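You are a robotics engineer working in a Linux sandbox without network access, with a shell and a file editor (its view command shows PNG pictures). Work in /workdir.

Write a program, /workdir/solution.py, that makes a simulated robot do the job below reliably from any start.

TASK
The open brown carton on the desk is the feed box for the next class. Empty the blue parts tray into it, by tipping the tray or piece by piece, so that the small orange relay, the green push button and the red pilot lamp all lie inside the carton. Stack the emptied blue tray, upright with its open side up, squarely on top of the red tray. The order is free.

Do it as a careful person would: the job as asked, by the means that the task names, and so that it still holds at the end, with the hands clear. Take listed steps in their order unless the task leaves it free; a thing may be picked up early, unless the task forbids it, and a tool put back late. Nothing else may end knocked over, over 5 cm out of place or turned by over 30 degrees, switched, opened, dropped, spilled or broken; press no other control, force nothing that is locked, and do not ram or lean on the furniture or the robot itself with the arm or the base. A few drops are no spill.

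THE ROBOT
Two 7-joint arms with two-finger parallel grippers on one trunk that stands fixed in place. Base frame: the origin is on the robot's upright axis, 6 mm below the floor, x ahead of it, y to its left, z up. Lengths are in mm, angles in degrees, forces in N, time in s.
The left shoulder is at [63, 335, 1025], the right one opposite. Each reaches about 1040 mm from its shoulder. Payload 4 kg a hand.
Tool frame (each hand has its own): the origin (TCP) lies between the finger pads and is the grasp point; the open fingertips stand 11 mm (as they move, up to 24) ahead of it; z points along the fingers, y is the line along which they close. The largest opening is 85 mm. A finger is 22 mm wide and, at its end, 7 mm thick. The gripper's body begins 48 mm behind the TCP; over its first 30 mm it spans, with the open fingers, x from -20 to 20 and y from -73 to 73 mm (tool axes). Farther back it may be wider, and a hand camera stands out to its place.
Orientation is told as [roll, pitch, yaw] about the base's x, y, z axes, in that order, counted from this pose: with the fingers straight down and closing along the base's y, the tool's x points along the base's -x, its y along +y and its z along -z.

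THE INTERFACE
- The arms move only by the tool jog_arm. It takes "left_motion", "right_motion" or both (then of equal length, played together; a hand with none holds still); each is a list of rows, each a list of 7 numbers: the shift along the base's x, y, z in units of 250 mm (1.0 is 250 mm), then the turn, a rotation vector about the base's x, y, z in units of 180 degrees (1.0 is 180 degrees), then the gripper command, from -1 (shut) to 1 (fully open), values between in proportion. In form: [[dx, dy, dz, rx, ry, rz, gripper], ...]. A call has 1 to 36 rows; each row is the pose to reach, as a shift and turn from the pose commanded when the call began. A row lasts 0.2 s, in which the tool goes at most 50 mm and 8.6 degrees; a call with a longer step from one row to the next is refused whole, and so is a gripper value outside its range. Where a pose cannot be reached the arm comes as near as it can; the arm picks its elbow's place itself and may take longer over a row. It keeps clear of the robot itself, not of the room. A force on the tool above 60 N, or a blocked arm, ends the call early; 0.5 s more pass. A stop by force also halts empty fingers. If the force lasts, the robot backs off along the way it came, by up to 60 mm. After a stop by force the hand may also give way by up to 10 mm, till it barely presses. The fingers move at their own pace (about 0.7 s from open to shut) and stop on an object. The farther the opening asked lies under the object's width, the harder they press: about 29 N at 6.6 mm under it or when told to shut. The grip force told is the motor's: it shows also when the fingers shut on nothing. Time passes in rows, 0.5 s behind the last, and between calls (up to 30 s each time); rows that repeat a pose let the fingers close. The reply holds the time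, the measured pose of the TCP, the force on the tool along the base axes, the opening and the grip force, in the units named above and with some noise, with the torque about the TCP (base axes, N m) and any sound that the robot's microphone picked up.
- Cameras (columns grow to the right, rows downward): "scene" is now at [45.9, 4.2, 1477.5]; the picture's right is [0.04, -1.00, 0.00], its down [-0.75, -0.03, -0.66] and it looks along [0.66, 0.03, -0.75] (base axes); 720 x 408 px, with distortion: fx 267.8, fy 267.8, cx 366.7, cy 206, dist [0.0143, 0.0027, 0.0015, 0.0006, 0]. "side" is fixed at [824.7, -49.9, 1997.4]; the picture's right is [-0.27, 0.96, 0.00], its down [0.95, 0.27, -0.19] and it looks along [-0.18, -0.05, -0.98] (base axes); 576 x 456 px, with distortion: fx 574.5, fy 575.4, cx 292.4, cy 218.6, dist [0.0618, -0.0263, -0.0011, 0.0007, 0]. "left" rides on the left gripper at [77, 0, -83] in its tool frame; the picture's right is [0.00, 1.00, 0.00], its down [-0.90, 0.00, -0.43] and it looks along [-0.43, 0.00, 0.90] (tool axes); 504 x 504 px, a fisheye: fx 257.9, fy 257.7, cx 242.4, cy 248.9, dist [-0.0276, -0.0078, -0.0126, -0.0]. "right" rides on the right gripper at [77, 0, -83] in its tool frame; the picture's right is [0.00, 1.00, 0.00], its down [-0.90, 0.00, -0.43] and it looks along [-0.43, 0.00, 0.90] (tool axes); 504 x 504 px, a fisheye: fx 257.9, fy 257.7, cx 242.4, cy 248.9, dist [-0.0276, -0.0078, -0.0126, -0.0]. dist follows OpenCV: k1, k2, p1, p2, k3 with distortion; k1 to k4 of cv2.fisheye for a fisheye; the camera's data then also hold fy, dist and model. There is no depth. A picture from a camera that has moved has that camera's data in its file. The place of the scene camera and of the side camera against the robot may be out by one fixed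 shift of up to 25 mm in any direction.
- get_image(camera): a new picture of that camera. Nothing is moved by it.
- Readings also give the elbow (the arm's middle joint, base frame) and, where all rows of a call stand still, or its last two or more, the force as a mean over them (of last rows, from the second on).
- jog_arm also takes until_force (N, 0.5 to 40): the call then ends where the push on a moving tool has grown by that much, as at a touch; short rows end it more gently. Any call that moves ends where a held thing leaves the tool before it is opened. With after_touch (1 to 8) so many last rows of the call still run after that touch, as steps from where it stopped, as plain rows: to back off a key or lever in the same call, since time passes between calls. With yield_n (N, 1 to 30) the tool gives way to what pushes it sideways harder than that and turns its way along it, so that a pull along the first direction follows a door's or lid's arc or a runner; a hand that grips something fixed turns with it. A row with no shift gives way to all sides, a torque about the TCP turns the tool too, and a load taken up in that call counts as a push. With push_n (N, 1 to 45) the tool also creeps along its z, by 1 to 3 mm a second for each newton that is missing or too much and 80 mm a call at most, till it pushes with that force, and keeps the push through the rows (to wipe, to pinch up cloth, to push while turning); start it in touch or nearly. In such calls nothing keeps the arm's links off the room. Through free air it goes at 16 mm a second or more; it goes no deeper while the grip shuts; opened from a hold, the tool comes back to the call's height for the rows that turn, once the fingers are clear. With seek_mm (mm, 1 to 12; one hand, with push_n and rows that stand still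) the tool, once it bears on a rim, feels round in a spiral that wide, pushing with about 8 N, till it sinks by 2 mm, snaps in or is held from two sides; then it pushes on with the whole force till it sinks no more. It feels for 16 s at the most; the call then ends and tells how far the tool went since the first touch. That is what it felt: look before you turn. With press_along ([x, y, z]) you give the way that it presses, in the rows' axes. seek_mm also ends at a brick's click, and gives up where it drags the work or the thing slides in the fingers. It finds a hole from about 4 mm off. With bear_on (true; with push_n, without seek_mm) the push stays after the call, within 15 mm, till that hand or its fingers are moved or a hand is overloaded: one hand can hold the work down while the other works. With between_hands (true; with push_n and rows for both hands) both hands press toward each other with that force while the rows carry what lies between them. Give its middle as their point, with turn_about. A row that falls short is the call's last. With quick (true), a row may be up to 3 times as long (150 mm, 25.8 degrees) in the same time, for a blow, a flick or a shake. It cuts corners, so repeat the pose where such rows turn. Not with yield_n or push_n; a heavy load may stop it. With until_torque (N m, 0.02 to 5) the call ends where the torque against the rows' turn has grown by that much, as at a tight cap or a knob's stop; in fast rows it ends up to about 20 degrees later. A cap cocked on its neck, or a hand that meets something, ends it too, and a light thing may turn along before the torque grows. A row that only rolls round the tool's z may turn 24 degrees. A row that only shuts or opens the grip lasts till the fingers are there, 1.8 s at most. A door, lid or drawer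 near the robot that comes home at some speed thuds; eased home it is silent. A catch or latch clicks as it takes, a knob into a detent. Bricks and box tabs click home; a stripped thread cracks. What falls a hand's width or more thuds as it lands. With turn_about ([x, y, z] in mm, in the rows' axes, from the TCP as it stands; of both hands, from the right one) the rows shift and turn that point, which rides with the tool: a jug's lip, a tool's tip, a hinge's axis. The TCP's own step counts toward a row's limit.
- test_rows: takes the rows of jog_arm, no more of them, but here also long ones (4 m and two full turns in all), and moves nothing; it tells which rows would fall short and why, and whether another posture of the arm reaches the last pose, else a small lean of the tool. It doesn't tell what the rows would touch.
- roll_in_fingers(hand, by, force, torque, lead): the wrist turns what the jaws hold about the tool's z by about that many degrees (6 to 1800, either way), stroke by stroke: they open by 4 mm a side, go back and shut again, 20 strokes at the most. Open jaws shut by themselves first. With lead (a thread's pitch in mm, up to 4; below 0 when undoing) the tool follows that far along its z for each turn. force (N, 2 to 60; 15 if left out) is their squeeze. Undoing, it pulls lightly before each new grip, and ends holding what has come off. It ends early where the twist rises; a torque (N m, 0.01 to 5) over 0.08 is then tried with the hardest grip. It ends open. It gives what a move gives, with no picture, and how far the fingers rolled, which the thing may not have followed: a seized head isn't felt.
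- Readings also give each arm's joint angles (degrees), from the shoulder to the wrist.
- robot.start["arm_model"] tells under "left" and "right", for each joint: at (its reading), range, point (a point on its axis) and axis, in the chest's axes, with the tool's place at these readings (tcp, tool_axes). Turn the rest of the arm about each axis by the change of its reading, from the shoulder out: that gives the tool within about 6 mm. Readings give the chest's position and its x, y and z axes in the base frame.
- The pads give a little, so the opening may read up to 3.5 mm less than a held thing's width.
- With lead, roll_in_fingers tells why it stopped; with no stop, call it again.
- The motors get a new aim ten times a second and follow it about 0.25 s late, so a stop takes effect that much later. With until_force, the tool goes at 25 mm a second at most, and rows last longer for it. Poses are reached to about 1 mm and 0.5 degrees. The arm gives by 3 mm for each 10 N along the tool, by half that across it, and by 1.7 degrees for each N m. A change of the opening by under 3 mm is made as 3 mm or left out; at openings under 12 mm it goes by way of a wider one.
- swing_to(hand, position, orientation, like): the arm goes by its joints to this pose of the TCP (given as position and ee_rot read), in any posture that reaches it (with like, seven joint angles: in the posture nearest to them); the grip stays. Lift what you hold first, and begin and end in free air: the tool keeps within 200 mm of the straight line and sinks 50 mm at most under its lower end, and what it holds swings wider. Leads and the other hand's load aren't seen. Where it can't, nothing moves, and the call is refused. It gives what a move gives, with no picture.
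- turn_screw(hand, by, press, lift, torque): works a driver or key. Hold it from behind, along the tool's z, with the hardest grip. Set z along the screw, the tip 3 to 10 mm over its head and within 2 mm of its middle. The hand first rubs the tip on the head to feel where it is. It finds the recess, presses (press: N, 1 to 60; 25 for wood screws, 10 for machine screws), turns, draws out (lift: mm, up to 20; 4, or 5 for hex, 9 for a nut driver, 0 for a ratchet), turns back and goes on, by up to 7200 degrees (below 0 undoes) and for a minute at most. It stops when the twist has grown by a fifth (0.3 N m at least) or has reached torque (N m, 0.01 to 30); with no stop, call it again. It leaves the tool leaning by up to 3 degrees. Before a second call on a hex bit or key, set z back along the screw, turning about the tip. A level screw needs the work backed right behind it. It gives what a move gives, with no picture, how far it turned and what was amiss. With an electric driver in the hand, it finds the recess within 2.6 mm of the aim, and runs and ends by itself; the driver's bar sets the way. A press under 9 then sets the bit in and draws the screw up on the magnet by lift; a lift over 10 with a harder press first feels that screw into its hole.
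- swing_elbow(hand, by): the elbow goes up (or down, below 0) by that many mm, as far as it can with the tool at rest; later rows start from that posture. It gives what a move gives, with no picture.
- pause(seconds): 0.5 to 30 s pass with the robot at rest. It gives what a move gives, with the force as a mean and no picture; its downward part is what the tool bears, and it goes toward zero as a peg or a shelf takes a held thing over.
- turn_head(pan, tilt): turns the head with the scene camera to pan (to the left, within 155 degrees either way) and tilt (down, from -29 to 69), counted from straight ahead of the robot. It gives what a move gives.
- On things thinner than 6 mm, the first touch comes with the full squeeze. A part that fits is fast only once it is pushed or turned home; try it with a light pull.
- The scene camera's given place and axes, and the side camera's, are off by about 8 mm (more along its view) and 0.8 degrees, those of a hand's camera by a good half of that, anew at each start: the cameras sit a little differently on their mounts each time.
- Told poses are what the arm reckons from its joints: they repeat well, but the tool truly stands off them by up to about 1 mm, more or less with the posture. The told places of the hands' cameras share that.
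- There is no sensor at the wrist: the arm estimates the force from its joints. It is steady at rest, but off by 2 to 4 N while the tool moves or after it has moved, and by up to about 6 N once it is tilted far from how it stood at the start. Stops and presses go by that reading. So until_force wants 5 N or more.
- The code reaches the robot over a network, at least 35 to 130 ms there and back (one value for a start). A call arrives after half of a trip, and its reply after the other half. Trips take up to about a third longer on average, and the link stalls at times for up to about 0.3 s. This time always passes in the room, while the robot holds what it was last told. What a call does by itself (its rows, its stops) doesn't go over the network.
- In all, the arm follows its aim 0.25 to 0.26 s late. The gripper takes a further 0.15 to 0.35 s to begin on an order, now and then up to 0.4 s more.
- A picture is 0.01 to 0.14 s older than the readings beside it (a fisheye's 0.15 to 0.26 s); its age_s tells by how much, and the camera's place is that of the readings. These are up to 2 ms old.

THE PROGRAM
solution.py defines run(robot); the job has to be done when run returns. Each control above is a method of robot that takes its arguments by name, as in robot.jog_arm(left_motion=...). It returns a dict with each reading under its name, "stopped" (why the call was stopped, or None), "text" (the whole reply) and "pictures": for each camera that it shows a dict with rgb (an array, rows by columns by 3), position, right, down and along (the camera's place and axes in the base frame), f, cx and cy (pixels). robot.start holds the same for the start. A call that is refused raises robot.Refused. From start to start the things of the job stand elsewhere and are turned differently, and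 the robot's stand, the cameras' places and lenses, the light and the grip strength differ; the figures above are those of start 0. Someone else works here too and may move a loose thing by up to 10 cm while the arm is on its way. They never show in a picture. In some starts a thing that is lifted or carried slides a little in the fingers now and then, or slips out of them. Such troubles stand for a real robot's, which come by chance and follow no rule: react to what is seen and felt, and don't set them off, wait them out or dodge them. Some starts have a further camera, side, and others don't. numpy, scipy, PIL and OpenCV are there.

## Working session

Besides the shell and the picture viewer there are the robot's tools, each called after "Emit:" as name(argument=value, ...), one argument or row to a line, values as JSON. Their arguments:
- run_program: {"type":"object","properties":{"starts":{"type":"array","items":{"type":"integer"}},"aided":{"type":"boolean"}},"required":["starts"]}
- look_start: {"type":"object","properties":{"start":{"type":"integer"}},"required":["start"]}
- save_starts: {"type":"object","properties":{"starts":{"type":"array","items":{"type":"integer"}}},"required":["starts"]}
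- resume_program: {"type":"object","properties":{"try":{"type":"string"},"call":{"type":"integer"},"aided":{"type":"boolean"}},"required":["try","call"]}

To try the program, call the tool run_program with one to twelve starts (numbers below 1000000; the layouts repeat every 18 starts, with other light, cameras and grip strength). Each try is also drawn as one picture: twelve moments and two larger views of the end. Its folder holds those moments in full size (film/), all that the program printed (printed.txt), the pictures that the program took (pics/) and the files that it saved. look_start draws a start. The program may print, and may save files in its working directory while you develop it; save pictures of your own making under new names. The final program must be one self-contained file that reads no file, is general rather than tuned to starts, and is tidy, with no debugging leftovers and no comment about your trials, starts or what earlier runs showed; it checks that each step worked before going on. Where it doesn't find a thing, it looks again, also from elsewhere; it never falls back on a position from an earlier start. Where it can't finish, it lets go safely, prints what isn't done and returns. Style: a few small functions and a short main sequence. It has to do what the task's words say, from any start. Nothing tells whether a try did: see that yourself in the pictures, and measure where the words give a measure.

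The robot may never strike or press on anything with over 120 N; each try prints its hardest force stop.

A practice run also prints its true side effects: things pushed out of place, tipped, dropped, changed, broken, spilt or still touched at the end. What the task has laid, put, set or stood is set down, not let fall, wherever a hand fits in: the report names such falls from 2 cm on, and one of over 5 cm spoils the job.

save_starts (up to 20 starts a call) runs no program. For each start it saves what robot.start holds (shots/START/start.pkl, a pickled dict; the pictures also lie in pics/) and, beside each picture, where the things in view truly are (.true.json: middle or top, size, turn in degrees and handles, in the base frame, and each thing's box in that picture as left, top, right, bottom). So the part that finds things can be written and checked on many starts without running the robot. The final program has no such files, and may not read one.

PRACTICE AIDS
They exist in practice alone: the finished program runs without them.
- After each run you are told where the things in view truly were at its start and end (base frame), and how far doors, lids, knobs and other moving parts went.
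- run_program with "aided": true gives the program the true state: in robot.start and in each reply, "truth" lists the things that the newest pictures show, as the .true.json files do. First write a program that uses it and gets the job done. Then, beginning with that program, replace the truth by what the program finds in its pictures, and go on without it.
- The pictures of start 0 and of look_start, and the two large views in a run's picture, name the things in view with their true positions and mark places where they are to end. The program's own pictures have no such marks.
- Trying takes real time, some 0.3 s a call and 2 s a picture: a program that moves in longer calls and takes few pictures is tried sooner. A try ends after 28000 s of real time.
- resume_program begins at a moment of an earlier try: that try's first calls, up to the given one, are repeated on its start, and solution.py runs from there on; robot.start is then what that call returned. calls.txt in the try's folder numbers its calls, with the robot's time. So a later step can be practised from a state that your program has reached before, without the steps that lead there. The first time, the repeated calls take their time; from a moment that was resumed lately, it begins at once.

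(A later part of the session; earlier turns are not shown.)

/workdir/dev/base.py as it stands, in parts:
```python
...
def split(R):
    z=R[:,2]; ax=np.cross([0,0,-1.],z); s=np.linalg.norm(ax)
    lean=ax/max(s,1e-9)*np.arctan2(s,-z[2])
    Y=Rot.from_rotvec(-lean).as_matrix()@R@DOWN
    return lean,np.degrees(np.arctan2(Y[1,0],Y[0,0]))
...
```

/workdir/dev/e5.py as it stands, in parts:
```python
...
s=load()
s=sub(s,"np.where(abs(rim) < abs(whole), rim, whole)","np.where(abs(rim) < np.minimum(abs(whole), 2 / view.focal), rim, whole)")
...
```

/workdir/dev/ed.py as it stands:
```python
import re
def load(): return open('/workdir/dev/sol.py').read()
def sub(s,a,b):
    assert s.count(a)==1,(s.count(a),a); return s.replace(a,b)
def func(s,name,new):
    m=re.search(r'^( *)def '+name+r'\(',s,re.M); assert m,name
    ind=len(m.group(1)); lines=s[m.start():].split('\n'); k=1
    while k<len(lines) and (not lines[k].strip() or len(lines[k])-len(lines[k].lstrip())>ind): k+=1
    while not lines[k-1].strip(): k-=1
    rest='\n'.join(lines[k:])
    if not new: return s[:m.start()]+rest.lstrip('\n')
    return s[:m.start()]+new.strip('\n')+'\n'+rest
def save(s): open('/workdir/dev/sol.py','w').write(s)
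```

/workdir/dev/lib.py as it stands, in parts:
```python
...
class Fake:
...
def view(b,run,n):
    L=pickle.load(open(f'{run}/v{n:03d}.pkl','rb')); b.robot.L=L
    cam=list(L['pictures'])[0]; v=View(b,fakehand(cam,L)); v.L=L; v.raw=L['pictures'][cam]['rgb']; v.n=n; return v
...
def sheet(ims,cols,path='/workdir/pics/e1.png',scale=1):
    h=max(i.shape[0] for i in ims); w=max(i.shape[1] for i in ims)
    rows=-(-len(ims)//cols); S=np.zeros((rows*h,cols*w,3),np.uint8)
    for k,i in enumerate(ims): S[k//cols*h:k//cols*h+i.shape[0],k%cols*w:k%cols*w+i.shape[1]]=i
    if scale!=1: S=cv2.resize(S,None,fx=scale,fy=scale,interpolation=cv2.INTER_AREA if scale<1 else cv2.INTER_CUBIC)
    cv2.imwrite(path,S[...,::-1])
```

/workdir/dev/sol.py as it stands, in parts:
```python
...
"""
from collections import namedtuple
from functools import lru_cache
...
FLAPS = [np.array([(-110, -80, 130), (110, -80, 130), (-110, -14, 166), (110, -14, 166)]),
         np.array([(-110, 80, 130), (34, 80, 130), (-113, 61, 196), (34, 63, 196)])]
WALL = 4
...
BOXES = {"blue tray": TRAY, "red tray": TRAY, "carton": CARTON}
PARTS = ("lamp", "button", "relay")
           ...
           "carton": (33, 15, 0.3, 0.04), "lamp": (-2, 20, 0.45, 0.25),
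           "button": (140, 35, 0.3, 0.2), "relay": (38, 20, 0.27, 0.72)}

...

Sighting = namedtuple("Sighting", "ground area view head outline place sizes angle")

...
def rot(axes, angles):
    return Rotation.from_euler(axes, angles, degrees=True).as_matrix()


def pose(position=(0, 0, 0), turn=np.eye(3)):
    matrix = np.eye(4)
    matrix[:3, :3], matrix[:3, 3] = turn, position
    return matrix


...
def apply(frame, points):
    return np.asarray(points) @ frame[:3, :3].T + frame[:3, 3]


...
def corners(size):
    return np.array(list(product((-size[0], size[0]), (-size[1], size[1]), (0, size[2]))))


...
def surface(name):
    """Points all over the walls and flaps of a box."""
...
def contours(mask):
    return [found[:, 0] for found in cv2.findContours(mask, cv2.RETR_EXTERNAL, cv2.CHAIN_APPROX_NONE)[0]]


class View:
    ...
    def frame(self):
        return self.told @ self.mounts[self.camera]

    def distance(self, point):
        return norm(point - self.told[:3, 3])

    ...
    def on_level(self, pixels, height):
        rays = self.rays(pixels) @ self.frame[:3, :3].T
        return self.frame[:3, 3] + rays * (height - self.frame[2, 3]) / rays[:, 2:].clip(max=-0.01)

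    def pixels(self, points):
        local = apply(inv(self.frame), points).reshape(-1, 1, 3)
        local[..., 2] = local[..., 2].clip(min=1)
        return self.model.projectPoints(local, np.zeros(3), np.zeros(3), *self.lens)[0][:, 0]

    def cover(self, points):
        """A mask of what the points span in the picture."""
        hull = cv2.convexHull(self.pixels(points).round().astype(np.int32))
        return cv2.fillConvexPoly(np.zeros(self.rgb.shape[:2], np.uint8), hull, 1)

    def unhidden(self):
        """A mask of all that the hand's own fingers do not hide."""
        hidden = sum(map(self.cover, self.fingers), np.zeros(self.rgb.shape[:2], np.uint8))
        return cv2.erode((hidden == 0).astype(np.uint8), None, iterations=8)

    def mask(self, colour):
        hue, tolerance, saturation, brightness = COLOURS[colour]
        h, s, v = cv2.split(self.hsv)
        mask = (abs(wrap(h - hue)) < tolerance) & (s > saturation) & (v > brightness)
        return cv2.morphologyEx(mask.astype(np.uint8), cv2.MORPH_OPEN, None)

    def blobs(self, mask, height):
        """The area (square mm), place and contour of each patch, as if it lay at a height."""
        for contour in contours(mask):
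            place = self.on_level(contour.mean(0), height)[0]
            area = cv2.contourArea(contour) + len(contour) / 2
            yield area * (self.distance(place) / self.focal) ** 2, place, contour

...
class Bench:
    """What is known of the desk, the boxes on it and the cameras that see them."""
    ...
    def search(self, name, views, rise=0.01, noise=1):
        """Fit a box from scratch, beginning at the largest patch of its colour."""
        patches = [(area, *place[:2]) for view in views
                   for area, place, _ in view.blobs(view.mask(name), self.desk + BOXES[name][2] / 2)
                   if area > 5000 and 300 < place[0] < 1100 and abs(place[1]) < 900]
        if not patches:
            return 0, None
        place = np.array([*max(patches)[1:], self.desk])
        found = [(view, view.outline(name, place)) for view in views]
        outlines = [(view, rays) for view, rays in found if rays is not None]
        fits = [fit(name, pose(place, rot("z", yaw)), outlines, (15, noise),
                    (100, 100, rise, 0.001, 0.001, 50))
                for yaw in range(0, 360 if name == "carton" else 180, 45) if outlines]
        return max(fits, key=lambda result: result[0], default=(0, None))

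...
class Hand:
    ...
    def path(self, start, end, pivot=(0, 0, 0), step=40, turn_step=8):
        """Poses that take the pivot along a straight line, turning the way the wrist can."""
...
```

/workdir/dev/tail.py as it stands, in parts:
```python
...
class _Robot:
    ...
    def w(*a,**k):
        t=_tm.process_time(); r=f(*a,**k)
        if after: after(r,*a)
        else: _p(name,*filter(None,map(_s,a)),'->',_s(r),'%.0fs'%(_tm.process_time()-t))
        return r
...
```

View /workdir/pics/e1.png

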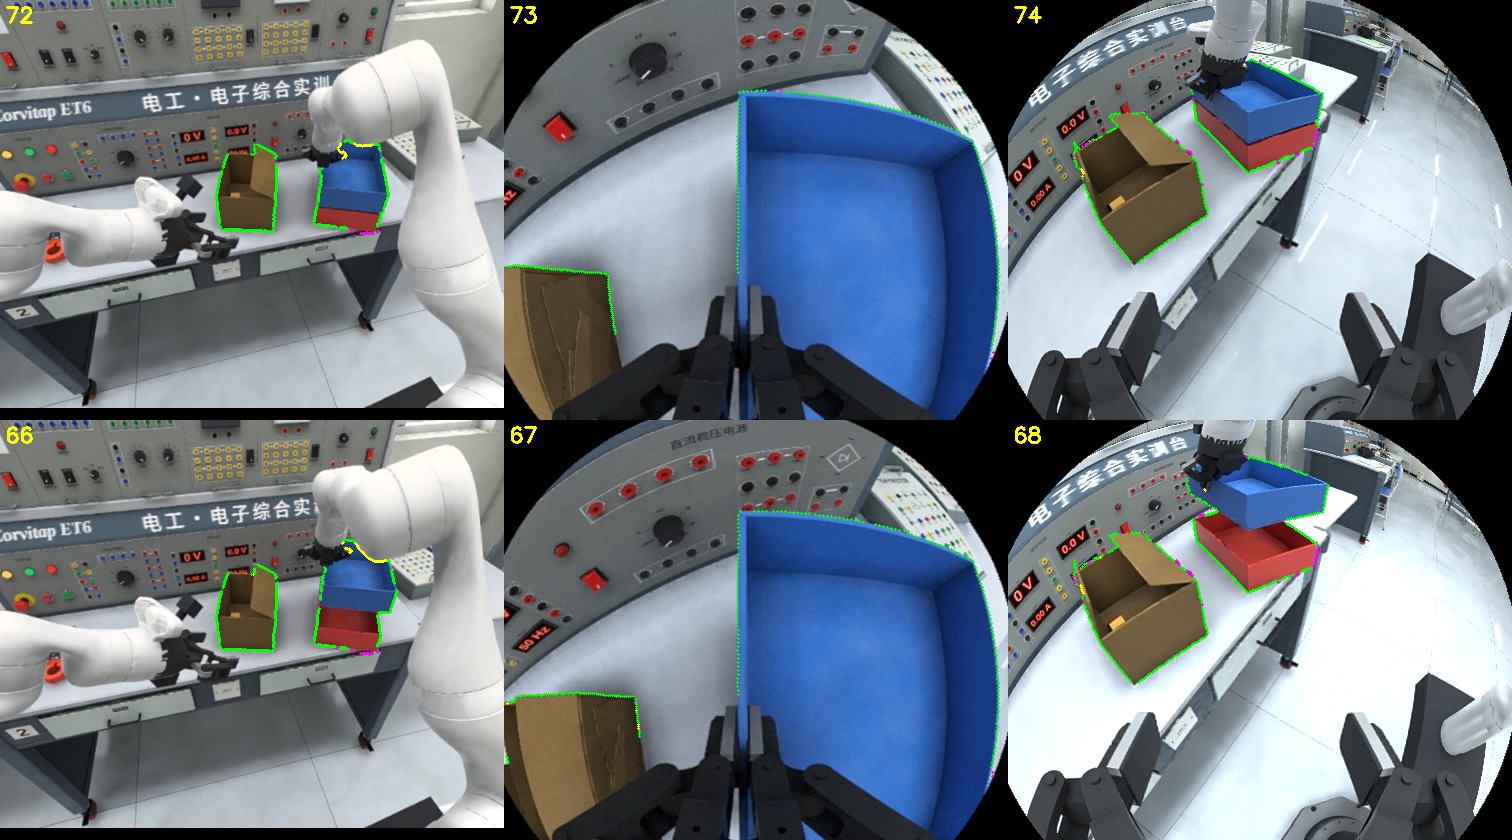

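```bash
cd /workdir/dev; cat > data.py <<'E'
from lib import *
import re
def P(t): x=list(map(float,re.split('[ |]',t))); return pose(x[:3],rot('xyz',x[3:]))
def looks(run,want=lambda who:True):
    """yield bench, last move's name, view numbers"""
    b=Bench(Fake()); who=''
    for l in open(run+'/log.txt'):
        if l.startswith('   #'): who=l.split()[3]
        if l.startswith('  mounts'): b.mounts.update(zip(b.mounts,map(P,re.findall(r'\(([^)]*)\)',l))))
        if l.startswith('  console'): b.console=P(re.findall(r'\(([^)]*)\)',l)[0])
        if l.startswith('  look'):
            for k,t in re.findall(r' ([bcr])\(([^)]*)\)',l): b.boxes[{x[0]:x for x in BOXES}[k]]=P(t)
            b.desk=b.boxes['carton'][2,3]
            ids=list(map(int,re.findall(r'v(\d+)',l)))
            if ids and b.console is not None and want(who): yield b,who,ids
NAMES={'relay':'relay','spare button':'button','pilot lamp':'lamp'}
def true_parts(v): return {NAMES[t['name']]:t for t in v.L.get('truth',[]) if t['name'] in NAMES}
E
cat > st1.py <<'E'
from data import *
ims=[]
for run in sorted(glob.glob('/workdir/runs/01[01]_*')):
    b,who,ids=next(looks(run,lambda w:w.startswith('gaze')))
    v=view(b,run,ids[-1]); h,s,V=cv2.split(v.hsv)
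    fl=v.cover(apply(b.boxes['blue tray'],corners((120,80,4))))&v.unhidden()&cv2.erode((abs(h-219)<20).astype(np.uint8)&(V>0.4),None,iterations=5)
    flap=cv2.erode(v.cover(apply(b.boxes['carton'],FLAPS[0])),None,iterations=3)&v.unhidden()
    rel=v.cover(np.array(true_parts(v)['relay']['centre'])+corners((8,8,0))+(0,-4,11))
    # desk front edge: brightness profile along console x
    xs=np.arange(-470,0,4); prof=[np.median(map_coordinates(V,v.pixels(apply(b.console,np.linspace((x,-100,0),(x,400,0),40))).T[::-1],order=1)) for x in xs]
    print(run[-8:],'floorS',np.percentile(s[fl>0],[0.5,50]).round(2),'flapV',np.percentile(V[flap>0],[50,99]).round(2),'S',np.percentile(s[flap>0],[50]).round(2),'relayV',np.percentile(V[rel>0],[5,50]).round(2),'S',np.percentile(s[rel>0],[5,50]).round(2))
    g=np.mgrid[0:-560:-4,900:-900:-4]; pts=apply(b.console,np.c_[g[0].ravel()+40,g[1].ravel(),0*g[0].ravel()])
    u=view(b,run,9); px=u.pixels(pts).reshape(*g[0].shape,2).astype(np.float32); im=cv2.remap(u.raw,px[...,0],px[...,1],1)
    for x in (0,-300,-400): im[(40-x)//4,::3]=(255,0,255)
    ims.append(im)
sheet(ims,3,scale=1.2)
E
python st1.py
```

```text
0_start0 floorS [0.57 0.62] flapV [0.63 0.67] S [0.53] relayV [1.07 1.09] S [0.45 0.52]
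0_start1 floorS [0.58 0.63] flapV [0.11 0.67] S [0.77] relayV [0.98 1.1 ] S [0.53 0.55]
0_start2 floorS [0.58 0.63] flapV [0.75 0.77] S [0.53] relayV [1.1  1.17] S [0.51 0.53]
_start10 floorS [0.58 0.63] flapV [0.11 0.34] S [0.73] relayV [1.05 1.14] S [0.49 0.53]
1_start3 floorS [0.58 0.63] flapV [0.12 0.61] S [0.73] relayV [1.11 1.18] S [0.42 0.47]Traceback (most recent call last):
  File "/workdir/dev/st1.py", line 11, in <module>
    print(run[-8:],'floorS',np.percentile(s[fl>0],[0.5,50]).round(2),'flapV',np.percentile(V[flap>0],[50,99]).round(2),'S',np.percentile(s[flap>0],[50]).round(2),'relayV',np.percentile(V[rel>0],[5,50]).round(2),'S',np.percentile(s[rel>0],[5,50]).round(2))
                                                                             ~~~~~~~~~~~~~^^^^^^^^^^^^^^^^^^^
    return _quantile_unchecked(
        a, q, axis, out, overwrite_input, method, keepdims, weights)
    return _ureduce(a,
                    func=_quantile_ureduce_func,
    ...<5 lines>...
                    overwrite_input=overwrite_input,
                    method=method)
    r = func(a, **kwargs)
    result = _quantile(arr,
                       quantiles=q,
    ...<2 lines>...
                       out=out,
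                       weights=wgt)
    slices_having_nans = np.isnan(arr[-1, ...])
                                  ~~~^^^^^^^^^
IndexError: index -1 is out of bounds for axis 0 with size 0
```

View /workdir/pics/e1.png

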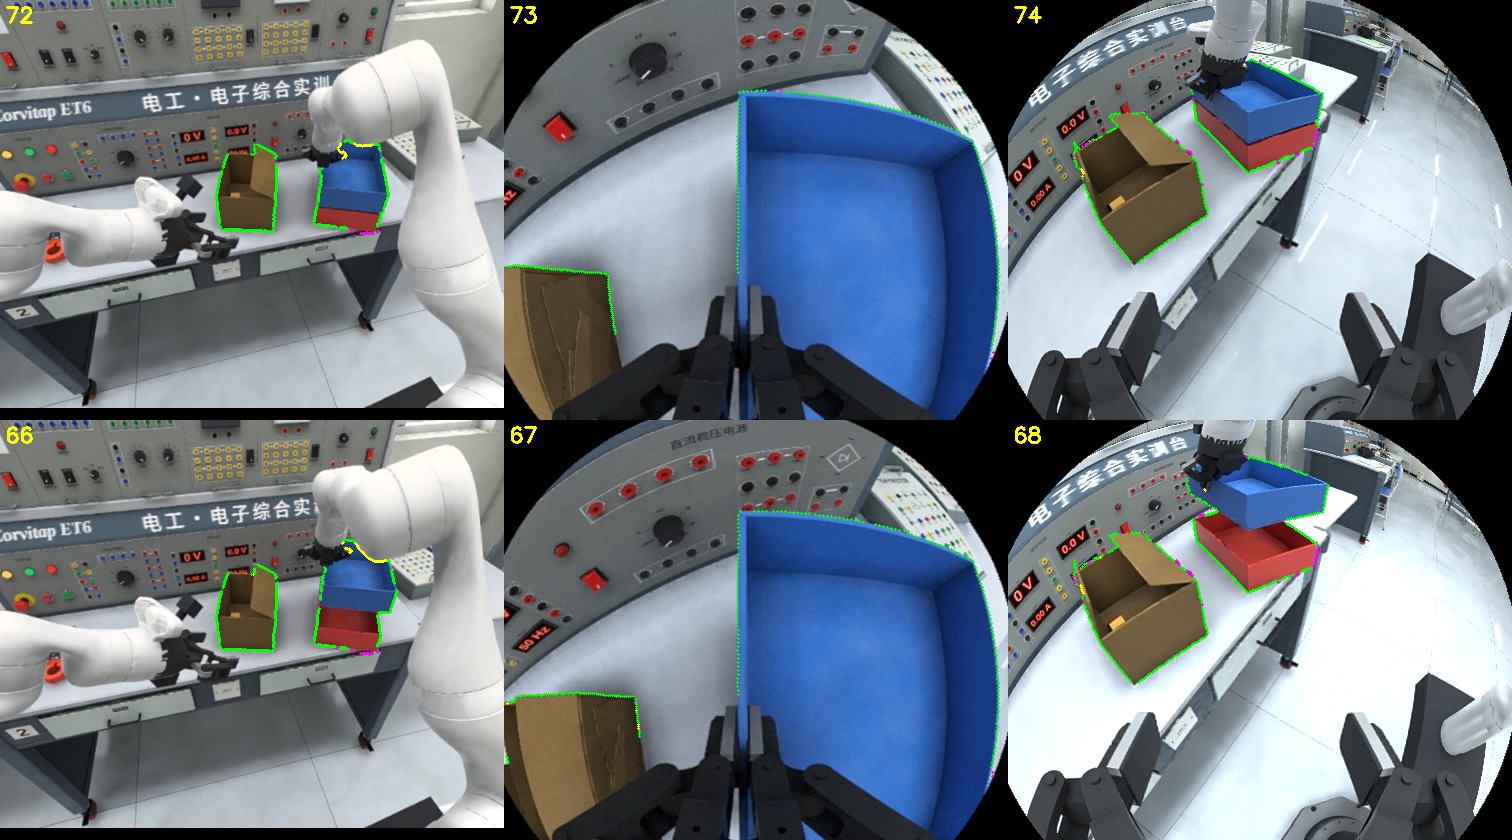

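```bash
cd /workdir/dev; sed -i 's/None,iterations=3)&v.unhidden()/None,iterations=1)/' st1.py; python st1.py | tail -6
```

```text
1_start4 floorS [0.57 0.62] flapV [0.14 0.72] S [0.75] relayV [0.99 1.04] S [0.47 0.5 ]
1_start5 floorS [0.58 0.63] flapV [0.64 0.7 ] S [0.53] relayV [1.1  1.13] S [0.48 0.52]
1_start6 floorS [0.58 0.63] flapV [0.39 0.54] S [0.52] relayV [0.95 1.11] S [0.49 0.54]
1_start7 floorS [0.57 0.63] flapV [0.25 0.57] S [0.59] relayV [0.99 1.1 ] S [0.47 0.53]
1_start8 floorS [0.57 0.63] flapV [0.16 0.71] S [0.77] relayV [1.01 1.06] S [0.47 0.52]
1_start9 floorS [0.57 0.63] flapV [0.71 0.73] S [0.53] relayV [0.99 1.12] S [0.5  0.52]
```

View /workdir/pics/e1.png

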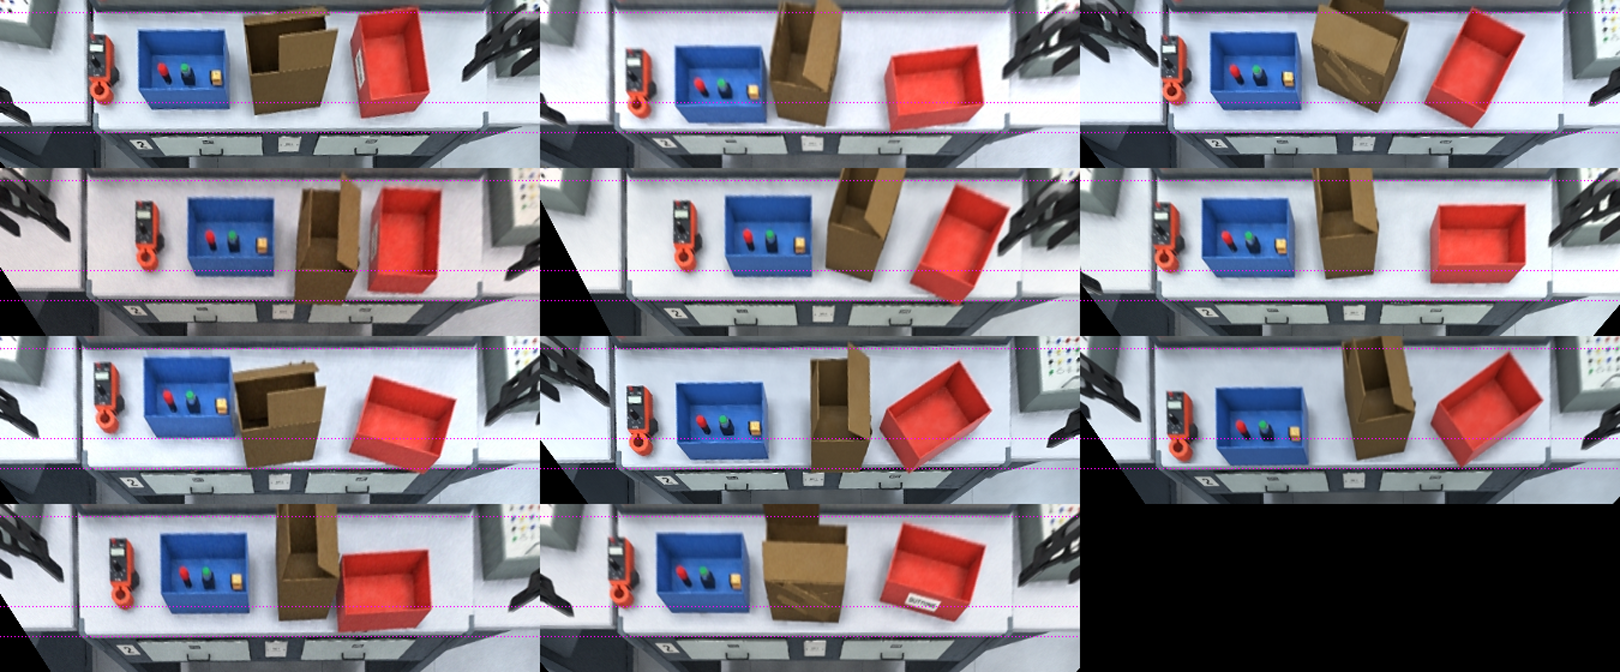

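```bash
cd /workdir/dev; cp sol.py sol_v2.py; cat > e6.py <<'E'
from ed import *
s=load()
s=sub(s,"from collections import namedtuple","from collections import Counter, namedtuple")
s=sub(s,'"relay": (38, 20, 0.27, 0.72)','"relay": (38, 18, 0.33, 0.55)')
s=sub(s,'"ground area view head outline place sizes angle"','"part ground floor outline place sizes angle"')
s=func(s,'figure','')
s=func(s,'blobs','''
    def measure(self, contour, height):
        """The area (square mm) and the place of a patch, as if it lay at a height."""
        place = self.on_level(contour.mean(0), height)[0]
        area = cv2.contourArea(contour) + len(contour) / 2
        return area * (self.distance(place) / self.focal) ** 2, place

    def foreign(self, ground, region):
        """A mask of what does not look like the ground in a region."""
        brightness = self.hsv[..., 2]
        if ground == "desk":
            odd = (brightness < 0.4) | sum(map(self.mask, PARTS)).clip(max=1)
        elif ground in ("carton", "flap"):
            odd = (1 - self.mask("carton")) | (brightness > 1.3 * np.percentile(brightness[region > 0], 80))
        else:
            odd = 1 - self.mask(ground)
        odd = cv2.morphologyEx(odd & region, cv2.MORPH_CLOSE, None, iterations=1 + (ground == "desk"))
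        return cv2.morphologyEx(odd, cv2.MORPH_OPEN, None)

    def parts_in(self, contour, height):
        """Name the part that makes up a patch; where several touch, cut out those with a head."""
        area, _ = self.measure(contour, height)
        patch = cv2.fillPoly(np.zeros(self.rgb.shape[:2], np.uint8), [contour], 1)
        pixel = area / patch.sum()
        heads = {part: patch & self.mask(part) for part in PARTS}
        heads = {part: head for part, head in heads.items() if head.sum() * pixel > 110}
        if len(heads) < 2 and area < 1900:
            black = (patch & (self.hsv[..., 2] < 0.3)).sum() * pixel
            return [(next(iter(heads), "button"), contour)] if heads or black > 350 else []
        pieces = []
        for part, head in heads.items():
            middle = np.argwhere(head).mean(0)[::-1].round().astype(int)
            piece = patch & cv2.circle(np.zeros_like(patch), middle, round(20 / pixel**0.5), 1, -1)
            pieces.append((part, max(contours(piece if part == "button" else head), key=len)))
        return pieces
''')
s=sub(s,'''        patches = [(area, *place[:2]) for view in views
                   for area, place, _ in view.blobs(view.mask(name), self.desk + BOXES[name][2] / 2)
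                   if area''','''        patches = [view.measure(contour, self.desk + BOXES[name][2] / 2)
                   for view in views for contour in contours(view.mask(name))]
        patches = [(area, *place[:2]) for area, place in patches
                   if area''')
s=sub(s,"    def mask(self, colour):","    @lru_cache(30)\n    def mask(self, colour):")
s=func(s,'ground','''
    def grounds(self, view):
        """What a part may lie on: its name, its height and a mask of what shows of it."""
        free = view.unhidden()
        flap, upright = (view.cover(apply(self.boxes["carton"], flap)) for flap in FLAPS)
        found = [("flap", FLAPS[0][:, 2].mean(), free & cv2.erode(flap, None, iterations=3))]
        free = free & cv2.erode(1 - (flap | upright), None, iterations=2)
        for name in ("carton", "blue tray", "red tray"):
            walls = apply(self.boxes[name], surface(name))
            mouth = view.cover(walls[abs(surface(name)[:, 2] - BOXES[name][2]) < WALL])
            found.append((name, WALL, free & cv2.erode(mouth, None)))
            free = free & cv2.erode(1 - view.cover(walls), None, iterations=4)
        ys = [(inv(self.console) @ box)[1, 3] for box in self.boxes.values()]
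        top = list(product(np.linspace(-375, -15, 9), np.linspace(min(ys) - 200, max(ys) + 220, 30)))
        found.append(("desk", 0, free & view.cover(apply(self.console, top))))
        return [(name, self.desk + height, region) for name, height, region in found if region.any()]
''')
s=func(s,'spot','''
    def sightings(self, view):
        """The parts in a view from above."""
        found = []
        for ground, floor, region in self.grounds(view):
            level = floor + 18
            for patch in contours(view.foreign(ground, region)):
                area, _ = view.measure(patch, level)
                if area < 250 or area > (2000 if ground in ("desk", "flap") else 6000):
                    continue
                for part, contour in view.parts_in(patch, level):
                    outline = view.on_level(contour, level)
                    middle, sizes, angle = cv2.minAreaRect(outline[:, :2].astype(np.float32))
                    if 16 < min(sizes) and max(sizes) < 70:
                        found.append(Sighting(part, ground, floor, outline, np.r_[middle, level],
                                              np.maximum(sizes, 28), angle))
        return found
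''')
save(s)
E
python e6.py; cat > sp3.py <<'E'
from data import *
import time
E=[];bad=[]
for run in sorted(sum([glob.glob('/workdir/runs/'+g) for g in sys.argv[1:]],[])):
  for b,who,ids in looks(run,lambda w:w.startswith('gaze')):
    v=view(b,run,ids[-1]); T=true_parts(v); S=b.sightings(v); msg=[]
    inc=lambda t:(abs(apply(inv(b.boxes['carton']),t['centre'])[:2])<(110,80)).all() and t['centre'][2]<b.desk+100
    for s in S:
        t=T.get(s.part); d=norm(s.place[:2]-t['centre'][:2]) if t else 999
        if d>(30 if s.ground=='carton' else 12): msg.append(('FALSE',s.part,s.ground,s.place.round().tolist(),s.sizes.round().tolist()))
        elif norm((v.frame[:3,3]-s.place)[:2])<40 and s.ground!='carton': E.append((PARTS.index(s.part),d,*sorted(s.sizes),(s.angle-t['yaw']+45)%90-45 if t['tilt']<5 or s.part=='relay' else 0))
    for p,t in T.items():
        if p not in [s.part for s in S] and not inc(t) and norm((v.frame[:3,3]-t['centre'])[:2])<130: msg.append(('MISS',p,t['centre']))
    if msg: print(os.path.basename(run),ids[-1],*msg)
E=np.array(E)
for k,p in enumerate(PARTS): e=E[E[:,0]==k,1:]; print(p,len(e),np.median(e,0).round(1),abs(e).max(0).round(1))
E
python sp3.py '01[01]_*'
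```

```text
Traceback (most recent call last):
  File "/workdir/dev/sp3.py", line 6, in <module>
    v=view(b,run,ids[-1]); T=true_parts(v); S=b.sightings(v); msg=[]
                                              ~~~~~~~~~~~^^^
  File "/workdir/dev/sol.py", line 394, in sightings
    for ground, floor, region in self.grounds(view):
                                 ~~~~~~~~~~~~^^^^^^
  File "/workdir/dev/sol.py", line 388, in grounds
    found.append(("desk", 0, free & view.cover(apply(self.console, top))))
                                               ~~~~~^^^^^^^^^^^^^^^^^^^
  File "/workdir/dev/sol.py", line 76, in apply
    return np.asarray(points) @ frame[:3, :3].T + frame[:3, 3]
           ~~~~~~~~~~~~~~~~~~~^~~~~~~~~~~~~~~~~
ValueError: matmul: Input operand 1 has a mismatch in its core dimension 0, with gufunc signature (n?,k),(k,m?)->(n?,m?) (size 3 is different from 2)
```

```bash
cd /workdir/dev; sed -i 's/max(ys) + 220, 30)))/max(ys) + 220, 30), [0]))/' sol.py; python sp3.py '01[01]_*'
```

```text
010_start0 13 ('FALSE', 'relay', 'carton', [703.0, -144.0, 836.0], [51.0, 48.0]) ('FALSE', 'button', 'desk', [877.0, -441.0, 832.0], [41.0, 67.0])
010_start1 11 ('FALSE', 'button', 'carton', [539.0, -196.0, 832.0], [39.0, 28.0])
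010_start1 27 ('FALSE', 'button', 'carton', [532.0, -195.0, 832.0], [41.0, 32.0])
010_start1 41 ('FALSE', 'button', 'carton', [540.0, -195.0, 832.0], [39.0, 28.0])
011_start10 11 ('FALSE', 'relay', 'carton', [639.0, -338.0, 832.0], [65.0, 28.0])
011_start10 27 ('FALSE', 'relay', 'carton', [647.0, -338.0, 832.0], [63.0, 28.0])
011_start10 41 ('FALSE', 'relay', 'carton', [636.0, -334.0, 832.0], [67.0, 28.0])
011_start10 43 ('FALSE', 'button', 'carton', [517.0, -210.0, 832.0], [69.0, 28.0])
011_start3 11 ('FALSE', 'button', 'carton', [600.0, -373.0, 836.0], [38.0, 28.0])
011_start3 13 ('FALSE', 'button', 'desk', [873.0, -701.0, 832.0], [32.0, 68.0])
011_start3 27 ('FALSE', 'button', 'carton', [598.0, -373.0, 836.0], [38.0, 28.0])
011_start4 57 ('FALSE', 'button', 'carton', [626.0, -192.0, 825.0], [49.0, 44.0])
011_start5 13 ('FALSE', 'button', 'desk', [921.0, -412.0, 819.0], [36.0, 49.0])
011_start6 41 ('FALSE', 'button', 'red tray', [729.0, -517.0, 837.0], [30.0, 44.0]) ('FALSE', 'button', 'desk', [916.0, -448.0, 833.0], [51.0, 47.0])
011_start7 39 ('FALSE', 'button', 'red tray', [816.0, -540.0, 837.0], [31.0, 48.0]) ('FALSE', 'button', 'desk', [939.0, -504.0, 833.0], [60.0, 57.0])
011_start8 35 ('FALSE', 'relay', 'carton', [752.0, -290.0, 822.0], [30.0, 28.0])
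011_start8 37 ('FALSE', 'button', 'desk', [945.0, -349.0, 818.0], [42.0, 70.0])
011_start8 51 ('FALSE', 'relay', 'carton', [751.0, -290.0, 822.0], [30.0, 28.0])
011_start9 11 ('FALSE', 'relay', 'carton', [725.0, -54.0, 825.0], [57.0, 40.0])
011_start9 13 ('FALSE', 'button', 'carton', [630.0, -81.0, 825.0], [36.0, 29.0])
011_start9 27 ('FALSE', 'lamp', 'carton', [737.0, -41.0, 825.0], [28.0, 28.0]) ('FALSE', 'relay', 'carton', [720.0, -49.0, 825.0], [45.0, 28.0])
011_start9 41 ('FALSE', 'button', 'carton', [633.0, -35.0, 825.0], [28.0, 32.0]) ('FALSE', 'relay', 'carton', [718.0, -51.0, 825.0], [28.0, 54.0])
011_start9 43 ('FALSE', 'button', 'carton', [646.0, 9.0, 825.0], [28.0, 28.0]) ('FALSE', 'button', 'red tray', [792.0, -503.0, 825.0], [31.0, 55.0])
lamp 11 [ 0.8 32.4 33.   1.3] [ 1.7 33.4 34.2 11.4]
button 25 [ 0.9 28.6 32.2 -1.7] [ 4.  33.4 45.5  7.2]
relay 9 [ 2.  32.6 38.1  0.2] [ 3.1 33.5 39.6  1.4]
```

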